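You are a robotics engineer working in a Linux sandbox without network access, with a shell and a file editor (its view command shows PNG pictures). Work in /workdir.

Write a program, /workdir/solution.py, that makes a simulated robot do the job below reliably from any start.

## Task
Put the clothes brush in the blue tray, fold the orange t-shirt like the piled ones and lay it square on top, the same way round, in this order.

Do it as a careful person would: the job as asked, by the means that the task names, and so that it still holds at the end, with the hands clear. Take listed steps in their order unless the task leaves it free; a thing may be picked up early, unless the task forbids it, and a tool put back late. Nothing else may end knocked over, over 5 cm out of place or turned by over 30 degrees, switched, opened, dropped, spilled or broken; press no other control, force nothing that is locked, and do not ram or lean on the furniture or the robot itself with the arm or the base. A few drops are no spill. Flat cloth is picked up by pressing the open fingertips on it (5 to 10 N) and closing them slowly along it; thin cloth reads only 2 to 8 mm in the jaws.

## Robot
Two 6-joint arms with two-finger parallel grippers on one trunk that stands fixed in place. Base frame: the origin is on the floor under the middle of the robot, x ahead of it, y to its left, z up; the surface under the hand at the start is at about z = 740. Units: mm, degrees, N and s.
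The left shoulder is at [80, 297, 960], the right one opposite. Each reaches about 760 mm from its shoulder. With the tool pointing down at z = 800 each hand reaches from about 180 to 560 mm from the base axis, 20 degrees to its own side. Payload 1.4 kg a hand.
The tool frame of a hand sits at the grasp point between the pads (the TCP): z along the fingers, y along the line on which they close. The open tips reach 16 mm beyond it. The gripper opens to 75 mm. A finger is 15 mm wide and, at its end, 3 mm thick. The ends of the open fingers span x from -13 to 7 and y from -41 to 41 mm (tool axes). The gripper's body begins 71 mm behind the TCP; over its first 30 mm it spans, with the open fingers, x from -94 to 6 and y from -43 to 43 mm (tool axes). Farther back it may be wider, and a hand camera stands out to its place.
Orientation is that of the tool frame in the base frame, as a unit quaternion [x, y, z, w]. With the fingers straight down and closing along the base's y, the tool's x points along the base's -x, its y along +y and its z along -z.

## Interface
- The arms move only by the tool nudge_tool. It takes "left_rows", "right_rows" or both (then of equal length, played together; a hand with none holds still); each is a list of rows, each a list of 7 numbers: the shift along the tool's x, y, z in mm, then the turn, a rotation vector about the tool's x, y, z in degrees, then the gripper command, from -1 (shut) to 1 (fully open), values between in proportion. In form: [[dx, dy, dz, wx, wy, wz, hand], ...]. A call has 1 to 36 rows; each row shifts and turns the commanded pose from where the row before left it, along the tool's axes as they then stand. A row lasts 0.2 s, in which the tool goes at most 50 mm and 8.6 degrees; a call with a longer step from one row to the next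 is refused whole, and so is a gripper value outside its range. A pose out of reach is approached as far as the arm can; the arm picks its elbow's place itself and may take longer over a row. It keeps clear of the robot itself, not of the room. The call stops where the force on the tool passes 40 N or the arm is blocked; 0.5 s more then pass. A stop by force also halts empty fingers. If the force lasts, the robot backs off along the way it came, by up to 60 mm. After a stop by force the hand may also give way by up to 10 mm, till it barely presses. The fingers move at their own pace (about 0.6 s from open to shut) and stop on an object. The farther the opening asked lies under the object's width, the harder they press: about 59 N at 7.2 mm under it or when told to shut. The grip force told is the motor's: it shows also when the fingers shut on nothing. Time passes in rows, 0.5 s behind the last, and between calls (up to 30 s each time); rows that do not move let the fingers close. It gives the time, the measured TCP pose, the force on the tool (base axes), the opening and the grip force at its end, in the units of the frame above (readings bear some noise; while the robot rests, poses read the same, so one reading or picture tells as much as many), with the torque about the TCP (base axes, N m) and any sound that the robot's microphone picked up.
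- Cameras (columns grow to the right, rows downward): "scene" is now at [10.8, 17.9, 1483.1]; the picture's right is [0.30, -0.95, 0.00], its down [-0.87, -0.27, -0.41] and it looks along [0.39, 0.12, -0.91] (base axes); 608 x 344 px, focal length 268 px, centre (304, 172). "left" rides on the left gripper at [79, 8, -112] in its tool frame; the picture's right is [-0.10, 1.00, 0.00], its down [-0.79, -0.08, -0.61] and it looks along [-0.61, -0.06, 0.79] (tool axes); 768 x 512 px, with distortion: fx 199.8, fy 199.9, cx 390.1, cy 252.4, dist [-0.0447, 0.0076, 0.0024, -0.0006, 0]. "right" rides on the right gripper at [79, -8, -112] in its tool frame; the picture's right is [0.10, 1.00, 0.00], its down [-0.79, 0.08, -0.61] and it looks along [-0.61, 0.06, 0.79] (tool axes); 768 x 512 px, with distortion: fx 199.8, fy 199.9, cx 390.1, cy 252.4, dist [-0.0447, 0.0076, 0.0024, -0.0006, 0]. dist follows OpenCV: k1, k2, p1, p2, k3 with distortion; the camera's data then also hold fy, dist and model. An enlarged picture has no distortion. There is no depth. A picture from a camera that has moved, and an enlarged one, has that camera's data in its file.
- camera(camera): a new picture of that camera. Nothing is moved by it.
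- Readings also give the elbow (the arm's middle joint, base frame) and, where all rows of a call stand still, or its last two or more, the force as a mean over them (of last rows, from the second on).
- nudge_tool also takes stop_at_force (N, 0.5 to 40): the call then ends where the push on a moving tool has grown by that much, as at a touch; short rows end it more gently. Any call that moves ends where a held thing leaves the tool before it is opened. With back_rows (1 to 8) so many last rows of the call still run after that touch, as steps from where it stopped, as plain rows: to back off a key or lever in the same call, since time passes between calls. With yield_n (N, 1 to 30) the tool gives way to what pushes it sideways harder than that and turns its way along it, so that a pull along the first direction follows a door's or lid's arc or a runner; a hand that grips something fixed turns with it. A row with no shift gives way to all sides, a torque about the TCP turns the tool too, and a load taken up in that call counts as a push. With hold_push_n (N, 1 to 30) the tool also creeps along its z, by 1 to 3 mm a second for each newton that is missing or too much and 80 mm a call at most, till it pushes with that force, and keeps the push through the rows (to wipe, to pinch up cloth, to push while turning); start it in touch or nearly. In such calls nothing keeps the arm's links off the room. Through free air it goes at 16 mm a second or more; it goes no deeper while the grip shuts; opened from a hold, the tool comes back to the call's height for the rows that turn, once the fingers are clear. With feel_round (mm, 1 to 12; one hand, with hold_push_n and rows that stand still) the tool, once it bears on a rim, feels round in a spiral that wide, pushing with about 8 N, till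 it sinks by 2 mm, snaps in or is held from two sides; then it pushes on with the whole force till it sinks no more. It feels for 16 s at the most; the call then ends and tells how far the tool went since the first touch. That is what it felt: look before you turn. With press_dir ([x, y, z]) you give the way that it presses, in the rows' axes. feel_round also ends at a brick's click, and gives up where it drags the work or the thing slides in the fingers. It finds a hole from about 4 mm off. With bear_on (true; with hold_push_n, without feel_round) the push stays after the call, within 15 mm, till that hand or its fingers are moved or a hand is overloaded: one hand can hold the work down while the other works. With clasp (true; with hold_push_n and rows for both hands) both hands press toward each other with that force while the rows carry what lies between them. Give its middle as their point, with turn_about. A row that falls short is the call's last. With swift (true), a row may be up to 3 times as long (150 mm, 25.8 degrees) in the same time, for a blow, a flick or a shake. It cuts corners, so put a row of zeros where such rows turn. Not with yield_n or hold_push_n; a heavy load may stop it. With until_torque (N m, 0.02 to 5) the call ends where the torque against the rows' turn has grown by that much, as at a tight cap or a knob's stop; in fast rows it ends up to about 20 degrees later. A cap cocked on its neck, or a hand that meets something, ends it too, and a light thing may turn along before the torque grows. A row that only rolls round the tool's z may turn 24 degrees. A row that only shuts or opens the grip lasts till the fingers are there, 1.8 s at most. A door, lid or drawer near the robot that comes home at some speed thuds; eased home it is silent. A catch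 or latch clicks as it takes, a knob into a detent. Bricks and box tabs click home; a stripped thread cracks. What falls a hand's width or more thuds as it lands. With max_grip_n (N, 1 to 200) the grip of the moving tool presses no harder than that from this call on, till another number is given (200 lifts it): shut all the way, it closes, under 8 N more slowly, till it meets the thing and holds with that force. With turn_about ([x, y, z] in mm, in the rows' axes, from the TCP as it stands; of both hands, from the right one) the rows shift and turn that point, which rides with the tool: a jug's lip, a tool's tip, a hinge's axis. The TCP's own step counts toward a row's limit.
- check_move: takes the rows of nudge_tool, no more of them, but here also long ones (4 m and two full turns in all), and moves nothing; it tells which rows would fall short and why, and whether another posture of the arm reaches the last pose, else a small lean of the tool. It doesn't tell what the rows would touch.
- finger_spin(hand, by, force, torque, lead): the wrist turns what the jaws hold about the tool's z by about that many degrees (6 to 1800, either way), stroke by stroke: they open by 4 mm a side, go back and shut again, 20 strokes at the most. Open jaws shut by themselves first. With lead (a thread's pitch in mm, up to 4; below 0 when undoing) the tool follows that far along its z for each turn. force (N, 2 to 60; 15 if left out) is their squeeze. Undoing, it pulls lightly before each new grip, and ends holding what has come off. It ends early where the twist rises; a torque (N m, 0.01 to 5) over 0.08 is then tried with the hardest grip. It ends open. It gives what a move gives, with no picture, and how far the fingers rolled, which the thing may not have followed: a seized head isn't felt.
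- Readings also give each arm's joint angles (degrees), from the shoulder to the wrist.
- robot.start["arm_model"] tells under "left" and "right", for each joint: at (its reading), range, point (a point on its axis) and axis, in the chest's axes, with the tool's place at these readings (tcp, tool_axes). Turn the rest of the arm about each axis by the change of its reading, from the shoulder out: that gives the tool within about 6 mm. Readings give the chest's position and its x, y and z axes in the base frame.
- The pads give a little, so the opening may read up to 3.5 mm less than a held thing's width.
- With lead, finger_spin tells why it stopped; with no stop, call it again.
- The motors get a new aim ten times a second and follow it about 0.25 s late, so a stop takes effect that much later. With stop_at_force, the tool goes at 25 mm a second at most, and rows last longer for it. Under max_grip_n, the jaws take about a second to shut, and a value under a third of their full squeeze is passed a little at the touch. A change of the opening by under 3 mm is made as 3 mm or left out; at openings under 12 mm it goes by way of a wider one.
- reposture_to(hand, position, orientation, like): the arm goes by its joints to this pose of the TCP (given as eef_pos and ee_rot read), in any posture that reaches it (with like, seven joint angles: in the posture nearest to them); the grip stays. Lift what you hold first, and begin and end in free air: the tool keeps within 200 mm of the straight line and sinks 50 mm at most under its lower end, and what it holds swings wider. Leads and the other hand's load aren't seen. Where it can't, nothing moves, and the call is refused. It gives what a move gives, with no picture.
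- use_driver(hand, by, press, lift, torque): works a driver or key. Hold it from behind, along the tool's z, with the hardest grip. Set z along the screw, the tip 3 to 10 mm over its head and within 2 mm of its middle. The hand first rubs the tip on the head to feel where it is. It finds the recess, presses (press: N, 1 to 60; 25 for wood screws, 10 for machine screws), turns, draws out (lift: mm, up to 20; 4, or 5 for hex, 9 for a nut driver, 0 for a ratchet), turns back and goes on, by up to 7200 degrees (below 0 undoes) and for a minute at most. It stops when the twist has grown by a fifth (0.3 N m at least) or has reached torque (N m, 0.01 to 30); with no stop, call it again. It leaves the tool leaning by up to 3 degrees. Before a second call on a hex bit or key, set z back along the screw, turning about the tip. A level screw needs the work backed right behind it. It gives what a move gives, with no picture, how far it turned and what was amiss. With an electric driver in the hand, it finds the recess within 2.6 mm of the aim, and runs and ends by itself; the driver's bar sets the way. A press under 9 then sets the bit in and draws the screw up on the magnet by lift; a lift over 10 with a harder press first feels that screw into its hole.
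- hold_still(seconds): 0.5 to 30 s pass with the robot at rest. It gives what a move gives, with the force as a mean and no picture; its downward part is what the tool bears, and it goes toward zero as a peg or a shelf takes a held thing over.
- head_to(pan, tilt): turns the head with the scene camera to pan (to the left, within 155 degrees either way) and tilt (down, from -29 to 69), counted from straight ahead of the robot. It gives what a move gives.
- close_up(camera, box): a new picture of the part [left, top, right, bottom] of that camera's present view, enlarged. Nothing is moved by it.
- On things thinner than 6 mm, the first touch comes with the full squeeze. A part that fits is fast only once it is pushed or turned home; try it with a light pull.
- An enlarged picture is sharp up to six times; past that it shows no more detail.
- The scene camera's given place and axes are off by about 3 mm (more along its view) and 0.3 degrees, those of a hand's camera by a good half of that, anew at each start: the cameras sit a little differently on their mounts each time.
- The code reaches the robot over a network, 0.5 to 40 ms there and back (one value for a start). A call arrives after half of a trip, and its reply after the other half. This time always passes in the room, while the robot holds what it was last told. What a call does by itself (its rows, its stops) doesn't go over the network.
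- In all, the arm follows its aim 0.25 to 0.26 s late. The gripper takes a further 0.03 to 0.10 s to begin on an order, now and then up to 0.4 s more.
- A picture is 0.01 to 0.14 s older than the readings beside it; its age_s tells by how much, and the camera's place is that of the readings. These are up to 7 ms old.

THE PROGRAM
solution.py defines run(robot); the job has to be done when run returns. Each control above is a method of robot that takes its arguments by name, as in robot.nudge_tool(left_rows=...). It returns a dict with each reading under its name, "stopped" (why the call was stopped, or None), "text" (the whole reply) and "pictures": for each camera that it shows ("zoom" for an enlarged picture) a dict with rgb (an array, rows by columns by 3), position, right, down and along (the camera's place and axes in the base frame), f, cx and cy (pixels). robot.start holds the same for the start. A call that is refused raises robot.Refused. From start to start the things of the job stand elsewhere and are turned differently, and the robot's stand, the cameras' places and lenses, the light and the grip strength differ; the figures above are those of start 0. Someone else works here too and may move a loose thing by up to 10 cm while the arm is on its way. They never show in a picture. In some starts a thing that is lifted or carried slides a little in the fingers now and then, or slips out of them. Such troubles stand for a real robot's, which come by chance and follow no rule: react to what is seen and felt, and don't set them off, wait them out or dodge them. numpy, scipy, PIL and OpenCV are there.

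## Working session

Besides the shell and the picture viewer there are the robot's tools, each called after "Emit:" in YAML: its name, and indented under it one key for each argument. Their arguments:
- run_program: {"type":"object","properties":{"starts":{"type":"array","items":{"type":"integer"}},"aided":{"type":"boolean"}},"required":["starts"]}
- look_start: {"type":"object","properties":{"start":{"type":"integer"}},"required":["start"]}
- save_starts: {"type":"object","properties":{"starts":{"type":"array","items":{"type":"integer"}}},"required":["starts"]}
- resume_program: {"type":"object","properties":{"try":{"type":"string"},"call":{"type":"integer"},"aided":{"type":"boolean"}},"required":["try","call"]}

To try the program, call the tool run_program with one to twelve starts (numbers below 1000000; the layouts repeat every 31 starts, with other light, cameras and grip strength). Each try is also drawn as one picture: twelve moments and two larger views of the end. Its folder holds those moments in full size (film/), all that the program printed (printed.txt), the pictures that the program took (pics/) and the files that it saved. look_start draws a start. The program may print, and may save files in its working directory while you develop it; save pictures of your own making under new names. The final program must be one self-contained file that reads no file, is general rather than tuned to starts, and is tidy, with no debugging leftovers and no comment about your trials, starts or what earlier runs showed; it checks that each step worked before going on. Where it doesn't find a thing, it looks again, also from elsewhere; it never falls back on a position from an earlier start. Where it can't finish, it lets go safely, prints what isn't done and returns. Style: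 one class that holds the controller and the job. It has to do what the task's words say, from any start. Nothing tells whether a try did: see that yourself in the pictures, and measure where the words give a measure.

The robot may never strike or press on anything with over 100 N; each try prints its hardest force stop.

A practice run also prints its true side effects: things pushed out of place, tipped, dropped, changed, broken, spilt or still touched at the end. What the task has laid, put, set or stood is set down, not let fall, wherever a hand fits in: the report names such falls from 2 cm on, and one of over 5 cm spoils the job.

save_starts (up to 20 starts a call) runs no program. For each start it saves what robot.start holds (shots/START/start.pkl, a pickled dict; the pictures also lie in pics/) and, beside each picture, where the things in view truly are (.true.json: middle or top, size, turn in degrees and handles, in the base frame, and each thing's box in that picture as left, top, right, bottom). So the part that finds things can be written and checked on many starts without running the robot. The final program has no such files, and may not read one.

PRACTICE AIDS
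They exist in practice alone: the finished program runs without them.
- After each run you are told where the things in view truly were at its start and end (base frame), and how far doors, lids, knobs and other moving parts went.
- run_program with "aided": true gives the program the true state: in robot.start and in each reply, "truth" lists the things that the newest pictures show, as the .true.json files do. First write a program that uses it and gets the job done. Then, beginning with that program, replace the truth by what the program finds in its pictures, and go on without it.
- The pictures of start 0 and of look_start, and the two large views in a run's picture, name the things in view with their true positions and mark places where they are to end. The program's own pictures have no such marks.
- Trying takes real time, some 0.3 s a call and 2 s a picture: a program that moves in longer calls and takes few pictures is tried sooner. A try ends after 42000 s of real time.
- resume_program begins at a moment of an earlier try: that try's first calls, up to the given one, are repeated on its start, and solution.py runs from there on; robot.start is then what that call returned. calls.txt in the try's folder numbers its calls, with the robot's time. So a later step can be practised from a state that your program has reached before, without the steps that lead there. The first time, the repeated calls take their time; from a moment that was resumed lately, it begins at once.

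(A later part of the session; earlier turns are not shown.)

```bash
cd /workdir; cmp dev/job.py solution.py && echo same; wc -l dev/job.py; cat dev/job.py | sed -n 1,420p
```

```text
same
1076 dev/job.py
"""Puts the clothes brush in the tray, folds the t-shirt and lays it on the pile.

First each hand looks at the flat shirt, which tells how far its arm is from where the motors read it.
The shirt lies face down. Its sides are folded in and its hem is laid on its collar. The package is then
turned round on the table, picked up by its fold and laid on the pile, which turns it face up.
Lengths are in mm and angles in degrees, save the joints' angles. Places on the shirt are (u, v):
u runs from the middle of the hem to the collar, v to the left of that line.
"""
import re
from itertools import takewhile

import cv2
import numpy as np
from scipy.spatial import cKDTree
from scipy.spatial.transform import Rotation

HANDS = ("left", "right")
UP = np.array([0.0, 0.0, 1.0])
TABLE = 740.0
PILE_TOP = TABLE + 41
BRUSH_SIZE, TRAY_SIZE, FOLDED_SIZE = (124, 40), (185, 95), (244, 215)
HEM_LINE, SLEEVE_LINE = 96, 117  # how far from the shirt's middle its sides are turned over
MAP_X, MAP_Y = (150, 880), (-680, 700)
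HIDDEN = 190  # the chest hides the table up to this x
VIEWS = ((0, 60), (-20, 55), (20, 55), (0, 48))
# From over these places each hand looks at the flat shirt, to learn how far it is from where it is read.
LOOKOUTS = {"left": ((310, 400, 900), (540, 380, 900), (560, 40, 900), (420, -250, 980), (300, 40, 900)),
            "right": ((330, -330, 900), (520, -330, 1000), (520, -60, 900), (400, 100, 900), (300, -100, 900))}

TIP = np.array([-3.0, 0.0, 16.0])
JOINTS = [0, 1, 3, 4, 5, 6]
STIFFNESS = np.array([80.0, 80.0, 80.0, 20.0, 20.0, 20.0])
# How wrong an arm's model may be: the joints' zeros, their gains (degrees a radian) and the TCP at the start.
DOUBTS = np.array([1.0, 1.0, 1.0, 3.0, 3.0, 3.0] + [0.3, 0.9, 0.3, 0.3, 0.2, 0.2] + [4.0] * 3)
# Balls that wrap an arm at the joint angles UPRIGHT: link, then x, y, z from the shoulder, then radius.
UPRIGHT = np.radians([0, 0, 90, 90, 90, 0])
BALLS = np.array([[1, 20, 0, 0, 58], [1, 20, 0, 120, 42], [1, 15, 0, 241, 57], [2, 44, 36, 315, 52],
                  [2, 44, -36, 315, 52], [2, 116, 0, 328, 40], [2, 166, 0, 328, 38], [2, 214, 0, 332, 42],
                  [3, 265, 0, 317, 52], [3, 326, 0, 255, 43], [4, 270, 0, 255, 35], [5, 267, 0, 225, 33],
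                  [5, 130, 0, 202, 10], [5, 170, 0, 200, 3], [5, 225, 0, 84, 18], [5, 219, 38, 140, 4],
                  [5, 219, -38, 140, 4], [5, 308, 32, 140, 7], [5, 308, -32, 140, 7]], float)
# The corners of a gripper's body and camera, in its tool frame.
CORNERS = np.array([[6, 43, -71], [6, -43, -71], [-94, 43, -71], [-94, -43, -71],
                    [104, 20, -100], [104, -20, -100], [75, 20, -88], [75, -20, -88]], float)


def unit(v):
    return np.asarray(v, float) / np.linalg.norm(v)


def at_height(p, z):
    return np.array([p[0], p[1], z], float)


def heading(d):
    return np.degrees(np.arctan2(d[1], d[0]))


def toward(degrees):
    return np.array([np.cos(np.radians(degrees)), np.sin(np.radians(degrees))])


def wrapped(degrees, period=360):
    return (degrees + period / 2) % period - period / 2


def turn(axis, degrees):
    return Rotation.from_rotvec(unit(axis) * np.radians(degrees)).as_matrix()


def lean(direction, degrees):
    """The rotation that swings downward fingers out in this level direction."""
    return turn([direction[1], -direction[0], 0.0], degrees)


def facing(yaw, tilt=0.0):
    """Fingers down, closing across the heading yaw, and swung out along it by tilt."""
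    return lean(toward(yaw), tilt) @ turn(UP, yaw) @ np.diag([-1.0, 1.0, -1.0])


def rotvec(matrix):
    return Rotation.from_matrix(matrix).as_rotvec()


def swing(a, b):
    """The angle between two orientations."""
    return np.degrees(np.linalg.norm(rotvec(a.T @ b)))


def blend(a, b, share):
    return a @ Rotation.from_rotvec(rotvec(a.T @ b) * share).as_matrix()


def frame(origin, degrees):
    """A frame on the table, as a 3 x 3 matrix."""
    return np.array([[*toward(degrees), 0], [*toward(degrees + 90), 0], [*origin, 1]]).T


def placed(f, points):
    return np.asarray(points, float) @ f[:2, :2].T + f[:2, 2]


def local(f, points):
    return (np.asarray(points, float) - f[:2, 2]) @ f[:2, :2]


def bearing(f):
    return heading(f[:2, 0])


def spaced(course, shares):
    """The points at these shares of the length of a course, whose points begin with x, y and z."""
    course = np.array(course, float)
    way = np.r_[0, np.cumsum(np.linalg.norm(np.diff(course[:, :3], axis=0), axis=1))]
    return [[np.interp(s * way[-1], way, column) for column in course.T] for s in shares]


def drape(hang, friction=0.4):
    """The way that lays hanging cloth of this length down flat, as pairs of the share of the way and the height.

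    What still hangs forms a catenary, kept taut by the friction of what already lies.
    """
    lying = np.linspace(1, hang - 15, 30)
    pull, free = friction * lying, hang - lying
    return zip((lying + pull * np.arcsinh(free / pull)) / hang, np.hypot(free, pull) - pull)


def orange(red, green, blue):
    return (green < 0.62 * red) & (blue < 0.46 * red) & (red > 0.15)


def brown(red, green, blue):
    return (green > 0.6 * red) & (green < 0.86 * red) & (blue < 0.72 * red) & (red > 0.12) & (red < 0.7)


def bluish(red, green, blue):
    return (blue > 1.45 * red) & (blue > 1.2 * green) & (blue > 0.1)


def whitish(*colours):
    return (np.min(colours, 0) > 0.35) & (np.min(colours, 0) > 0.7 * np.max(colours, 0))


def outlines(mask, least):
    """The outlines of the patches in a view from above, as points on the table."""
    mask = cv2.morphologyEx(mask.astype(np.uint8), cv2.MORPH_OPEN, np.ones((5, 5), np.uint8))
    found = cv2.findContours(mask, cv2.RETR_EXTERNAL, cv2.CHAIN_APPROX_NONE)[0]
    return [c[:, 0, ::-1] + np.array([MAP_X[0], MAP_Y[0]], float) for c in found if cv2.contourArea(c) > least]


def filled(outline):
    mask = np.zeros((MAP_X[1] - MAP_X[0], MAP_Y[1] - MAP_Y[0]), np.uint8)
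    return cv2.fillPoly(mask, [np.round(outline - [MAP_X[0], MAP_Y[0]])[:, ::-1].astype(np.int32)], 1)


def area(outline):
    return cv2.contourArea(outline.astype(np.float32))


def box_of(outline, along=None):
    """The tightest rectangle: its frame, length and width. It runs nearest to along, or else the long way."""
    centre, size, angle = cv2.minAreaRect(outline.astype(np.float32))
    if along is None:
        along = wrapped(angle + 90 * (size[0] < size[1]), 180)
    f = frame(centre, along + wrapped(angle - along, 90))
    return (f, *np.ptp(local(f, outline), axis=0))


def unseen(outline, length):
    """How much the chest hides of the near end of a thing of this length."""
    return max(length - box_of(outline)[1], 0.0) if outline[:, 0].min() < HIDDEN + 5 else 0.0


def outermost(outline, direction, inset):
    """The point farthest in this direction that lies at least inset inside the outline."""
    inside = np.argwhere(cv2.distanceTransform(filled(outline), cv2.DIST_L2, 5) >= inset) + [MAP_X[0], MAP_Y[0]]
    return inside[np.argmax(inside @ direction)].astype(float)


def normals(outline):
    along = np.roll(outline, -6, 0) - np.roll(outline, 6, 0)
    return np.c_[-along[:, 1], along[:, 0]] / (np.linalg.norm(along, axis=1)[:, None] + 1e-9)


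def register(old, new, motion):
    """Refines the rigid motion that takes the unchanged stretches of the old outline onto the new one."""
    tree, old_normals, new_normals = cKDTree(new), normals(old), normals(new)
    for limit in np.r_[np.linspace(40, 4, 20), [4] * 5]:
        points = placed(motion, old)
        distance, nearest = tree.query(points)
        alike = np.sum(old_normals @ motion[:2, :2].T * new_normals[nearest], 1) > 0.9
        use = (distance < limit) & alike & (points[:, 0] > 195)
        if use.sum() < 30:
            break
        centre, normal = points[use].mean(0), new_normals[nearest[use]]
        arm = points[use] - centre
        slope = np.c_[normal, (arm[:, 0] * normal[:, 1] - arm[:, 1] * normal[:, 0]) / 200]
        gap = np.sum((new[nearest[use]] - points[use]) * normal, 1)
        step = np.linalg.solve(slope.T @ slope + 2 * np.eye(3), slope.T @ gap)
        motion = frame(centre + step[:2], np.degrees(step[2] / 200)) @ frame(-centre, 0) @ motion
    return motion


class Halt(Exception):
    """The job cannot be finished."""


class Setback(Exception):
    """One attempt at a step has failed."""


class ShirtFolder:
    def __init__(self, robot):
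        self.robot, self.state = robot, robot.start
        self.models = {h: self.read_arm(robot.start["arm_model"][h], robot.start["chest position"]) for h in HANDS}
        self.arms = dict(self.models)  # the models are the arms as they are read; these become the true ones
        self.aim, self.joints, self.astray, self.gap = {}, {}, set(), dict.fromkeys(HANDS, 75.0)
        self.view = self.scene = self.shirt = self.outline = self.cuffs = self.front = None
        self.things, self.alarms = {}, []
        for hand in HANDS:
            self.read_pose(hand)
        self.rest = {h: self.solve({h: (np.array([310.0, side * 560.0, 945.0]), facing(side * 35, 10))}, self.joints)[h]
                     for h, side in zip(HANDS, (1, -1))}

    # ------------------------------------------------------------------ kinematics

    def read_arm(self, model, chest):
        axes = np.array([unit(model["axis"][j]) for j in JOINTS])
        limits = np.radians(np.array(model["range"])[JOINTS] + [4.0, -4.0])
        limits[2, 0] = np.radians(34.0)
        arm = dict(zero=np.radians(np.array(model["at"])[JOINTS]), offset=0.0, gain=1.0, limits=limits, axes=axes,
                   cross=np.array([np.cross(np.eye(3), a) for a in axes]),
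                   points=np.array(model["point"])[JOINTS] + chest, tcp=np.array(model["tcp"]) + chest,
                   tool=Rotation.from_matrix(np.array(model["tool_axes"]).T).as_matrix())
        rot, shift = (a[0, BALLS[:, 0].astype(int)] for a in self.links(arm, UPRIGHT))
        arm["balls"] = np.einsum("bji,bj->bi", rot, BALLS[:, 1:4] + at_height(arm["points"][0], chest[2]) - shift)
        return arm

    def amended(self, hand, errors):
        """The arm whose model has these errors, listed as in DOUBTS."""
        model = self.models[hand]
        arm = dict(model, offset=np.radians(errors[:6]), gain=1 + np.radians(errors[6:12]))
        shift = model["tcp"] + errors[12:] - self.tool(arm, model["zero"])[0][0]
        return dict(arm, points=model["points"] + shift, tcp=model["tcp"] + shift)

    def shoulder(self, hand):
        return self.arms[hand]["points"][0, :2]

    @staticmethod
    def links(arm, q):
        """How each link is turned and shifted against the arm's model, for a batch of joint sets."""
        angles = (np.atleast_2d(q) - arm["zero"]) * arm["gain"] + arm["offset"]
        rots, shifts = [np.tile(np.eye(3), (len(angles), 1, 1))], [np.zeros((len(angles), 3))]
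        for k, point, angle in zip(arm["cross"], arm["points"], angles.T[..., None, None]):
            rots.append(rots[-1] @ (np.eye(3) + np.sin(angle) * k + (1 - np.cos(angle)) * (k @ k)))
            shifts.append(shifts[-1] + (rots[-2] - rots[-1]) @ point)
        return np.stack(rots[1:], 1), np.stack(shifts[1:], 1)

    def tool(self, arm, q):
        """TCP and tool axes, for a batch of joint sets."""
        rot, shift = self.links(arm, q)
        return rot[:, 5] @ arm["tcp"] + shift[:, 5], rot[:, 5] @ arm["tool"]

    def balls(self, hand, q):
        """The centres of the balls that wrap the arm, for a batch of joint sets."""
        rot, shift = (a[:, BALLS[:, 0].astype(int)] for a in self.links(self.models[hand], q))
        return np.einsum("nbij,bj->nbi", rot, self.models[hand]["balls"]) + shift

    def pose(self, hand, q):
        """Fingertip place and tool axes at these joints."""
        (tcp,), (rot,) = self.tool(self.arms[hand], q)
        return tcp + rot @ TIP, rot

    def misreading(self, hand, arm, q):
        """The rotation and shift that take the hand from where it is read at these joints to where this arm has it."""
        (tcp,), (rot,) = self.tool(arm, q)
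        (read_tcp,), (read_rot,) = self.tool(self.models[hand], q)
        return rot @ read_rot.T, tcp - rot @ read_rot.T @ read_tcp

    def pressing(self, hand, q, force):
        """The joint aim that makes the soft arm press straight down with this force."""
        arm = self.arms[hand]
        rot, shift = self.links(arm, q)
        tcp = rot[:, 5] @ arm["tcp"] + shift[:, 5]
        lever = tcp[:, None] - np.einsum("nlij,lj->nli", rot, arm["points"]) - shift
        rise = np.cross(np.einsum("nlij,lj->nli", rot, arm["axes"]), lever)[..., 2]
        return q - (force * rise / 1000 / STIFFNESS).reshape(np.shape(q))

    def pressed(self, joints, force):
        return {h: self.pressing(h, q, force) for h, q in joints.items()}

    @staticmethod
    def room(shapes):
        """How far the balls are from the other arm's, and from the robot's body."""
        radii = BALLS[:, 4]
        apart = np.linalg.norm(shapes["left"][:, :, None] - shapes["right"][:, None], axis=-1) - radii[:, None] - radii
        gaps = [apart.reshape(len(apart), -1) - 16]
        for centres in shapes.values():
            x, y, z = np.broadcast_to(centres, (len(apart),) + centres.shape[1:])[:, 8:].transpose(2, 0, 1)
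            ahead, above = x - 164, z - 861
            chest = np.hypot(np.maximum(ahead, 0), np.maximum(above, 0)) + np.minimum(np.maximum(ahead, above), 0)
            shoulder = np.sqrt((x - 64) ** 2 + (np.abs(y) - 299) ** 2 + np.maximum(z - 1017, 0) ** 2) - 60
            gaps += [chest - radii[8:] - 12, shoulder - radii[8:] - 14]
        return np.concatenate(gaps, 1)

    def ground(self, points):
        """The height of the table under these points, with the pile and the tray on it."""
        height = np.full(points.shape[:-1], TABLE)
        for name, size in (("pile", FOLDED_SIZE), ("tray", TRAY_SIZE)):
            if name in self.things:
                beyond = (np.abs(local(self.things[name], points[..., :2])) - np.array(size) / 2).max(-1)
                height = np.maximum(height, PILE_TOP - np.maximum(beyond - 15, 0))
        return height

    def solve(self, goals, start, force=0.0, level=False, margin=0.0):
        """Joints that bring each hand's fingertips to its goal, with the tool turned as near to the wish as can be.

        With level, both fingertips stay at one height; with force, the arm also keeps clear while it presses.
        """
        hands = list(goals)
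        before = q = np.concatenate([start[h] for h in hands])
        low, high = np.concatenate([self.arms[h]["limits"] for h in hands]).T
        idle = {h: self.balls(h, start[h]) for h in HANDS}

        def misfit(batch):
            shapes, pressed = dict(idle), dict(idle)
            terms = [0.3 * (batch - before), 300 * (batch - np.clip(batch, low, high))]
            for i, hand in enumerate(hands):
                joints = batch[:, 6 * i:6 * i + 6]
                (tcp, rot), shapes[hand] = self.tool(self.arms[hand], joints), self.balls(hand, joints)
                corners = tcp[:, None] + CORNERS @ rot.transpose(0, 2, 1)
                terms += [tcp + rot @ TIP - goals[hand][0], 6.0 * rotvec(rot @ goals[hand][1].T),
                          np.minimum(corners[..., 2] - TABLE - 1.3 * (self.ground(corners) - TABLE) - 10, 0)]
                if level:
                    terms.append(100.0 * rot[:, 2:, 1])
                if force:
                    pressed[hand] = self.balls(hand, self.pressing(hand, joints, force))
            terms += [np.minimum(self.room(s) - margin, 0) for s in ((shapes, pressed) if force else (shapes,))]
            return np.concatenate(terms, 1)

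        probe, damping = np.vstack([np.zeros(len(q)), 1e-5 * np.eye(len(q))]), 1.0
        terms = misfit(q + probe)
        for count in range(60):
            slope = (terms[1:] - terms[0]) / 1e-5
            step = -np.linalg.solve(slope @ slope.T + damping * np.eye(len(q)), slope @ terms[0])
            step *= min(1.0, 0.3 / max(np.abs(step).max(), 1e-9))
            trial = misfit(q + step + probe)
            slack = 40.0 if damping <= 1.0 and count < 25 else 0.0
            if trial[0] @ trial[0] < terms[0] @ terms[0] + slack:
                q, terms, damping = q + step, trial, max(damping / 4, 1.0)
            else:
                damping *= 8
            if np.abs(step).max() < 1e-3:
                break
        return {h: q[6 * i:6 * i + 6] for i, h in enumerate(hands)}

    def reach(self, goals, **limits):
        """Joints for these goals, sought for each arm alone from a posture in the middle of its ranges."""
        alone = {}
        for hand, goal in goals.items():
            arm = self.arms[hand]
            pan = heading(goal[0] - arm["points"][0]) - heading(arm["points"][3] - arm["points"][0])
            seed = np.r_[arm["zero"][0] + np.radians(pan) * arm["axes"][0, 2], np.radians([45, 85, 40, 90, 0])]
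            alone.update(self.solve({hand: goal}, {**self.rest, hand: seed}, **limits))
        return self.solve(goals, alone, **limits) if len(goals) > 1 else alone

    def plan(self, waypoints, start=None, **limits):
        """Joint sets along a list of goals."""
        now, steps = {**self.joints, **(start or {})}, []
        for goals in waypoints:
            steps.append(self.solve(goals, now, **limits))
            now.update(steps[-1])
        return steps

    def transit(self, target, clear=TABLE + 120):
        """Joint sets that lead to the target by a way that keeps the fingers high."""
        shares, ways = np.linspace(0, 1, 41), {}
        for hand, q in target.items():
            tcp, rot = self.tool(self.arms[hand], self.joints[hand] + shares[:, None] * (q - self.joints[hand]))
            tips = tcp + rot @ TIP
            straight = tips[0] + shares[:, None] * (tips[-1] - tips[0])
            tips[:, :2] = np.where(straight[:, :1] > tips[:, :1], straight[:, :2], tips[:, :2])
            cones = [tips[i, 2] + np.linalg.norm(tips[:, :2] - tips[i, :2], axis=1) for i in (0, -1)]
            tips[:, 2] = np.maximum(straight[:, 2], np.minimum(clear, np.minimum(*cones)))
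            ways[hand] = (tips, rot)
        effort = np.max([np.maximum(np.linalg.norm(np.diff(t, axis=0), axis=1) / 42,
                                    np.linalg.norm(rotvec(r[:-1].transpose(0, 2, 1) @ r[1:]), axis=1) / 0.125)
                         for t, r in ways.values()], axis=0)
        picks = np.nonzero(np.diff(np.floor(np.r_[0, np.cumsum(effort)])))[0] + 1
        waypoints = [{h: (t[i], r[i]) for h, (t, r) in ways.items()} for i in picks if i < 40]
        return self.plan(waypoints, margin=8.0) + [target]

    def tilt_for(self, hand, spot, least=0.0):
        """How far the fingers must swing out for the arm to reach this spot on the table."""
        return float(np.clip((np.linalg.norm(spot - self.shoulder(hand)) - 440) / 5.2, least, 42))

    # ------------------------------------------------------------------ motion

    def read_joints(self, hand):
        return np.radians(np.array(self.state[hand + "_joint angles"])[JOINTS])

    def read_pose(self, hand):
        self.aim[hand] = (np.array(self.state[hand + "_eef_pos"], float),
                          Rotation.from_quat(self.state[hand + "_ee_rot"]).as_matrix())
        self.joints[hand] = self.read_joints(hand)

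    def read_tip(self, hand):
        return self.pose(hand, self.read_joints(hand))[0]

    def shortfall(self):
        """By how much each soft arm now rests off its aim."""
        return {h: np.clip(self.pose(h, self.joints[h])[0] - self.read_tip(h), -15, 15) for h in HANDS}

    def rows_for(self, steps, gaps):
        """The rows of nudge_tool for these joint sets and openings, and what is commanded after each row."""
        aim, rows, ends = dict(self.aim), {h: [] for h in steps[0]}, []
        for step, gap in zip(steps, gaps):
            goal = {h: [a[0] for a in self.tool(self.models[h], q)] for h, q in step.items()}
            parts = max(max(np.linalg.norm(p - aim[h][0]) / 49, np.linalg.norm(rotvec(aim[h][1].T @ r)) / 0.148)
                        for h, (p, r) in goal.items())
```

```bash
cd /workdir; sed -n 420,760p dev/job.py
```

```text
                        for h, (p, r) in goal.items())
            for remaining in range(int(parts) + 1, 0, -1):
                for hand, (p, r) in goal.items():
                    p0, r0 = aim[hand]
                    p1, r1 = aim[hand] = (p0 + (p - p0) / remaining, blend(r0, r, 1 / remaining))
                    grip = (self.gap[hand] if gap is None else gap) / 37.5 - 1
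                    rows[hand].append(np.r_[r0.T @ (p1 - p0), np.degrees(rotvec(r0.T @ r1)), grip].tolist())
                ends.append((dict(aim), step, gap))
        return rows, ends

    def play(self, steps, gaps=None):
        """Moves through these joint sets; gaps is the opening, or one for each set."""
        rows, ends = self.rows_for(steps, gaps if isinstance(gaps, list) else [gaps] * len(steps))
        done = 0
        while done < len(ends):
            self.state = self.robot.nudge_tool(**{h + "_rows": r[done:done + 36] for h, r in rows.items()})
            short = re.search(r"out of reach[^\n]*?row (\d+)", self.state["text"])
            done = min(done + (int(short[1]) if short else 36), len(ends))
            aim, step, gap = ends[done - 1]
            self.aim.update(aim)
            self.joints.update(step)
            if gap is not None:
                self.gap.update(dict.fromkeys(rows, gap))
            if short or self.state["stopped"]:
                self.astray.update(rows)
            if self.state["stopped"]:
                for hand in rows:
                    self.read_pose(hand)
                raise Setback(self.state["stopped"])

    def park(self):
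        """Takes the hands out of the camera's way, and sets anew the aim of one that fell short of it."""
        away = {h: q for h, q in self.rest.items() if np.abs(q - self.joints[h]).max() > 0.05}
        if away:
            self.play(self.transit(away), 75.0)
        for hand in sorted(self.astray):
            position, rot = self.aim[hand]
            self.state = self.robot.reposture_to(
                hand=hand, position=position.tolist(), orientation=Rotation.from_matrix(rot).as_quat().tolist(),
                like=np.insert(np.degrees(self.joints[hand]), 2, 0.0).tolist())
        self.astray.clear()

    def raised(self, joints, heights, back=0.0, **limits):
        """Joint sets with the hands at these heights over their place, drawn back along the fingers by a share."""
        now = {h: self.pose(h, q) for h, q in joints.items()}
        return self.plan([{h: (p + d * ((1 - back) * UP - back * r[:, 2]), r) for h, (p, r) in now.items()}
                          for d in heights], joints, **limits)

    def release(self, hands, gap=25.0):
        here = {h: self.joints[h] for h in hands}
        self.play([here] * 3 + self.raised(here, (12, 30, 55, 80, 105), back=0.6), gap)

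    def let_go(self):
        """Sets down whatever the hands hold, opens them and lifts them clear."""
        for hand in HANDS:
            if self.gap[hand] < 1 and self.holds(hand):
                tip, rot = self.pose(hand, self.joints[hand])
                heights = np.arange(tip[2], self.ground(tip[None])[0] + 10, -15.0)
                if len(heights):
                    self.play(self.plan([{hand: (at_height(tip, z), rot)} for z in heights]))
        low = [h for h in HANDS if self.pose(h, self.joints[h])[0][2] < TABLE + 120]
        if low:
            self.release(low, 60.0)

    def holds(self, hand, thickness=0.7):
        return self.state[hand + "_grip_width"] > thickness

    def gather(self, press):
        """Closes the pressed fingers in small steps, and goes on when the rising cloth jumps between them."""
        for remaining in range(3, -1, -1):
            width = min(self.state[h + "_grip_width"] for h in press)
            gaps = np.arange(width, 12, -6).tolist() + [0.0, 0.0]
            try:
                return self.play([press] * len(gaps), gaps)
            except Setback as stop:
                if not remaining or "left the tool" not in str(stop):
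                    raise

    def pinch(self, goals, gap=30.0, force=8.0, z=TABLE + 1, thickness=0.7):
        """Presses the open fingertips on the cloth at these goals (place, tool axes) and closes them slowly.

        The hands first touch lightly, which tells the height, and their own cameras correct the place. A hand that
        gets less than this thickness tries again farther in. Gives for each hand its tool axes and its correction.
        """
        down = self.reach({h: (at_height(p, z), r) for h, (p, r) in goals.items()}, level=True, force=force)
        above = self.raised(down, (55, 28, 12), level=True)
        self.play(self.transit(above[0]) + above[1:] + [down] + [self.pressed(down, 3.5)] * 2, gap)
        self.joints.update(down)
        if self.moved(self.outline, orange):
            raise Setback("the t-shirt has been moved")
        grips, floors = {}, {h: np.clip(self.read_tip(h)[2], z - 10, z + 10) for h in goals}
        for miss in range(3):
            spots = {h: p + 3 * miss * unit(self.outline.mean(0) - p) for h, (p, _) in goals.items() if h not in grips}
            spots = {h: p + self.sight_error(h, p) for h, p in spots.items()}
            touch = {h: self.joints[h] for h in spots}
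            down = self.solve({h: (at_height(p, floors[h]), goals[h][1]) for h, p in spots.items()},
                              self.joints, level=True, force=force)
            hop = self.raised(touch, (16, 16), level=True) + self.raised(down, (16, 16, 6), level=True)
            press = self.pressed(down, force + miss)
            self.play([touch] + hop + [down] + [press] * 2, gap)
            self.gather(press)
            self.joints.update(down)
            grips.update({h: (self.pose(h, q)[1], spots[h] - goals[h][0])
                          for h, q in down.items() if self.holds(h, thickness)})
            empty = {h: q for h, q in down.items() if h not in grips}
            if not empty:
                return grips
            hop = self.raised(empty, (8, 16, 16, 16, 6), level=True)
            self.play(hop + [empty] + [self.pressed(empty, 3.5)] * 2, [0.0] * 2 + [gap] * 6)
            self.joints.update(empty)
        self.release(goals)
        raise Setback("the pinch missed the cloth")

    def slide(self, spots, motion, angle, detour=0.0, force=4.0):
        """Presses open hands on the cloth at these spots (place, yaw, tilt) and takes it along by a motion.

        The motion turns by angle. Cloth turns under a hand more easily while it travels, so the way may bow out
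        to the left by detour.
        """
        start = np.mean([spot[0] for spot in spots.values()], 0)
        shift = placed(motion, start) - start
        waypoints = []
        for s in np.linspace(0, 1, int(max(abs(angle) / 4.5, (np.linalg.norm(shift) + 2 * detour) / 12)) + 3):
            carrier = frame(start + shift * s + [0, detour * np.sin(np.pi * s)], angle * s)
            waypoints.append({h: (at_height(placed(carrier, p - start), TABLE + 4), facing(yaw + angle * s, tilt))
                              for h, (p, yaw, tilt) in spots.items()})
        steps = self.plan(waypoints, self.reach(waypoints[0], level=True, force=force), level=True, force=force)
        above = self.raised(steps[0], (15, 55), level=True)
        presses = [self.pressed(step, force) for step in steps]
        self.play(self.transit(above[1]) + [above[0], steps[0], presses[0]], 75.0)
        self.play(presses + [steps[-1]] + self.raised(steps[-1], (20, 50, 80)))

    # ------------------------------------------------------------------ pictures

    @staticmethod
    def project(picture, points):
        ray = np.asarray(points, float) - picture["position"]
        depth = np.maximum(ray @ picture["along"], 1.0)
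        x, y = ray @ picture["right"] / depth, ray @ picture["down"] / depth
        k1, k2, p1, p2, _ = picture.get("dist", np.zeros(5))
        square = np.minimum(x * x + y * y, 9.0)
        radial = 1 + k1 * square + k2 * square ** 2
        return np.stack([picture["cx"] + picture["f"] * (x * radial + 2 * p1 * x * y + p2 * (square + 2 * x * x)),
                         picture["cy"] + picture["f"] * (y * radial + 2 * p2 * x * y + p1 * (square + 2 * y * y))], -1)

    def photograph(self, view=VIEWS[0], xs=(180, 850), ys=(-590, 600)):
        """An enlarged picture of this part of the table, with the head at this pan and tilt."""
        if view != self.view:
            self.view, self.state = view, self.robot.head_to(pan=view[0], tilt=view[1])
            self.scene = self.robot.camera(camera="scene")["pictures"]["scene"]
        pixels = self.project(self.scene, [[x, y, TABLE] for x in xs for y in ys])
        size = self.scene["rgb"].shape[1::-1]
        box = np.r_[np.clip(pixels.min(0), 0, size), np.clip(pixels.max(0), 0, size)]
        return self.robot.close_up(camera="scene", box=box.tolist())["pictures"]["zoom"]

    def from_above(self, picture, z, xs=MAP_X, ys=MAP_Y):
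        """The picture as a map of the plane at height z, 1 mm a cell: red, green and blue, with the table as white."""
        def colours(x, y):
            x, y = np.meshgrid(x, y, indexing="ij")
            pixels = self.project(picture, np.stack([x, y, np.full(x.shape, z)], -1)).astype(np.float32) - 0.5
            return cv2.remap(picture["rgb"], pixels[..., 0], pixels[..., 1], cv2.INTER_LINEAR).astype(np.float32)

        sample = colours(np.arange(200, 800, 5), np.arange(-480, 500, 5)).reshape(-1, 3)
        brightness = sample.min(1)
        white = np.median(sample[brightness >= np.percentile(brightness[brightness > 0], 75)], 0)
        return cv2.GaussianBlur(colours(np.arange(*xs), np.arange(*ys)) / white, (0, 0), 1.0).transpose(2, 0, 1)

    def hand_picture(self, hand):
        """A picture of this hand's camera, with the camera's place as the true arm has it."""
        picture = self.robot.camera(camera=hand)["pictures"][hand]
        rot, shift = self.misreading(hand, self.arms[hand], self.read_joints(hand))
        return {**picture, "position": rot @ picture["position"] + shift,
                **{axis: rot @ picture[axis] for axis in ("right", "down", "along")}}

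    def sighting(self, hand):
        """The hand's joints, its camera's place, and the rays from there to the edge of the flat shirt."""
        picture = self.robot.camera(camera=hand)["pictures"][hand]
        view = self.from_above(picture, TABLE + 3)
        bare = cv2.dilate(whitish(*view).astype(np.uint8), np.ones((13, 13), np.uint8)) > 0
        points = np.vstack(outlines(orange(*view), 300) + [np.zeros((0, 2))])[::5]
        points = points[bare[tuple((points - [MAP_X[0], MAP_Y[0]]).astype(int).T)]]
        rays = np.c_[points, np.full(len(points), TABLE + 3)] - picture["position"]
        return self.read_joints(hand), np.array(picture["position"]), rays[np.linalg.norm(rays, axis=1) < 700]

    def fit_arm(self, hand, sightings):
        """The arm that best lays these sightings on the shirt's mapped outline, and the share of them that fit."""
        tree, across = cKDTree(self.outline), normals(self.outline)
        rays = np.vstack([rays for _, _, rays in sightings])
        degrees_per_mm = np.degrees(-rays[:, 2] / np.sum(rays ** 2, 1))

        def landing(errors):
            arm, points = self.amended(hand, errors * DOUBTS), []
            for q, camera, seen in sightings:
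                rot, shift = self.misreading(hand, arm, q)
                eye, turned = rot @ camera + shift, seen @ rot.T
                points.append(eye[:2] + turned[:, :2] * (eye[2] - TABLE - 3) / np.maximum(-turned[:, 2:], 1.0))
            return np.vstack(points)

        errors, basis = np.zeros(len(DOUBTS)), np.eye(len(DOUBTS))
        for scale in np.geomspace(4.0, 0.3, 20):
            points = landing(errors)
            distance, nearest = tree.query(points)
            use = (distance < 70) & (self.outline[nearest, 0] > HIDDEN + 15)
            normal = across[nearest] * degrees_per_mm[:, None]
            miss = np.sum((points - self.outline[nearest]) * normal, 1)[use]
            slope = np.array([np.sum((landing(errors + 0.01 * e) - points) * normal, 1)[use] / 0.01 for e in basis])
            weights = 0.25 * scale ** 2 / (scale ** 2 + miss ** 2) ** 2
            errors -= np.linalg.solve(slope * weights @ slope.T + basis, slope @ (weights * miss) + errors)
        return self.amended(hand, errors * DOUBTS), np.sum(np.abs(miss) < 0.6) / max(len(miss), 200)

    def sight_error(self, hand, spot, window=60, play=24):
        """How far the hand, which touches the table, must move to be at this spot of the shirt's mapped outline."""
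        picture, (x, y) = self.hand_picture(hand), np.round(spot).astype(int)
        tip, slant = self.read_tip(hand), abs(self.aim[hand][1][2, 0])
        xs, ys = (x - window, x + window + 1), (y - window, y + window + 1)
        view = self.from_above(picture, tip[2] + 2 - 10 * slant, xs, ys)
        wide = window + play
        mapped = np.zeros((2 * wide + 1,) * 2, np.float32)
        cv2.fillPoly(mapped, [np.round(self.outline - [x - wide, y - wide])[:, ::-1].astype(np.int32)], 2.0)
        mapped = (mapped - 1) * (np.arange(x - wide, x + wide + 1) > HIDDEN + 4).astype(np.float32)[:, None]
        seen = (orange(*view).astype(np.float32) - whitish(*view)) * (np.arange(*xs) > HIDDEN + 12)[:, None]
        shifts = np.stack(np.meshgrid(*[np.arange(play, -play - 1, -1.0)] * 2, indexing="ij"), -1)
        score = cv2.matchTemplate(mapped, seen.astype(np.float32), cv2.TM_CCORR) - 0.6 * np.sum(shifts ** 2, -1)
        return shifts[np.unravel_index(np.argmax(score), score.shape)] + 0.6 * self.shortfall()[hand][:2]

    def search(self, name, finder):
        """What the finder makes of a picture of the table, from the first view in which it finds anything."""
        self.park()
        for view in VIEWS:
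            found = finder(self.photograph(view))
            if found is not None:
                return found
        raise Halt(f"the {name} cannot be found")

    def find_box(self, picture, colour, size, z):
        """The outline of the patch of this colour, in the right arm's reach, that is most like a box of this size."""
        found = [o for o in outlines(colour(*self.from_above(picture, z)), 0.2 * size[0] * size[1])
                 if np.linalg.norm(o.mean(0) - self.shoulder("right")) < 770]
        misfits = [np.abs(np.add(box_of(o)[1:], [0.7 * unseen(o, size[0]), 0]) - size - 3).max() for o in found]
        return found[int(np.argmin(misfits))] if found and min(misfits) < 32 else None

    def find_things(self, picture, names):
        """Notes the frames of these things; gives their outlines, or None if one of them is not seen."""
        kinds = dict(brush=(brown, BRUSH_SIZE, TABLE + 23), tray=(bluish, TRAY_SIZE, TABLE + 14),
                     pile=(orange, FOLDED_SIZE, TABLE + 22))
        found = {name: self.find_box(picture, *kinds[name]) for name in names}
        if any(o is None for o in found.values()):
            return None
        self.things.update({name: box_of(o, 0 if name == "pile" else None)[0] for name, o in found.items()})
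        return found

    def moved(self, outline, colour, z=TABLE + 5):
        """Whether the thing that had this outline now shows outside it; a hand may hide some of it.

        A hand can also mirror the thing's colour, so an alarm that a new look has proved false is not given again.
        """
        if any(cKDTree(earlier).query(outline)[0].mean() < 1.5 for earlier in self.alarms):
            return False
        beside, least = cv2.distanceTransform(1 - filled(outline), cv2.DIST_L2, 3), max(0.03 * area(outline), 900)
        for patch in outlines(colour(*self.from_above(self.photograph(self.view), z)), least):
            spread = beside[filled(patch) > 0]
            on_pile = colour is orange and self.on_pile(patch.mean(0))
            if not on_pile and spread.min() < 70 and np.sum(spread > 8) > 250:
                self.alarms.append(outline)
                return True
        return False

    def on_pile(self, point):
        return np.all(np.abs(local(self.things["pile"], point)) < np.array(FOLDED_SIZE) / 2 + 20)

    def follow_pile(self, picture):
        """Brings the pile's frame up to date, if the picture shows all of the pile."""
        for outline in outlines(orange(*self.from_above(picture, TABLE + 22)), 40000):
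            box, *size = box_of(outline, 0)
            near = np.linalg.norm(box[:2, 2] - self.things["pile"][:2, 2]) < 130
            if near and np.abs(np.subtract(size, FOLDED_SIZE)).max() < 15:
                self.things["pile"] = box

    def find_shirt(self, picture):
        self.follow_pile(picture)
        found = outlines(orange(*self.from_above(picture, TABLE + 5)), 25000)
        return max((o for o in found if not self.on_pile(o.mean(0))), key=area, default=None)

    def inspect_pile(self, z):
        """The outline of the pile and the frame of the white print on its top, which lies at height z."""
        self.park()
        x, y = self.things["pile"][:2, 2]
        picture = self.photograph(VIEWS[0], (x - 190, x + 240), (y - 240, y + 200))
        red, green, blue = self.from_above(picture, z)
        patches = [o for o in outlines(orange(red, green, blue), 30000) if self.on_pile(o.mean(0))]
        if not patches:
            raise Halt("the pile cannot be found")
        outline = max(patches, key=area)
        inside = cv2.distanceTransform(filled(outline), cv2.DIST_L2, 3) > 28
        weights = np.maximum(blue - np.median(blue[inside]) - 0.1, 0)[inside]
        if weights.sum() < 100:
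            return outline, None
        points = np.argwhere(inside) + [MAP_X[0], MAP_Y[0]]
        line = np.linalg.eigh(np.cov(points.T, aweights=weights))[1][:, 1]
        return outline, frame(np.average(points, 0, weights), wrapped(heading(line) - 90, 180))

    def follow_shirt(self, motion=np.eye(3)):
        """Looks at the shirt and moves its frame along with the stretches of its outline that have not changed."""
        before, self.outline = self.outline, self.search("t-shirt", self.find_shirt)
        self.shirt = register(before, self.outline, motion) @ self.shirt

    def edge(self, side, low, high):
        """How far the shirt reaches out to this side between two values of u."""
        u, v = local(self.shirt, self.outline).T
        return np.max(side * v[(u > low) & (u < high)], initial=0.0)

    # ------------------------------------------------------------------ the job

    def run(self):
        steps = [("put the brush in the tray", self.stow_brush), ("fold the t-shirt", self.fold_shirt),
                 ("lay the t-shirt on the pile", self.stack_shirt)]
        try:
            self.search("tray or pile", lambda p: self.find_things(p, ("tray", "pile")))
            for hand in HANDS:
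                self.attempt(self.calibrate, hand)
            while steps:
                steps[0][1]()
                steps.pop(0)
        except (Halt, Setback, self.robot.Refused) as trouble:
            print("Not done: " + "; ".join(name for name, _ in steps) + f" ({trouble}).")
            try:
                self.let_go()
                self.park()
            except (Setback, self.robot.Refused) as further:
                print(f"The hands could not be parked ({further}).")

    def attempt(self, action, *arguments):
        try:
            action(*arguments)
        except Setback:
            self.let_go()

    def calibrate(self, hand):
        """Lets the hand look at the flat shirt from several places, and amends its arm's model by what it sees."""
        for _ in range(2):
            self.outline, sightings = self.search("t-shirt", self.find_shirt), []
```

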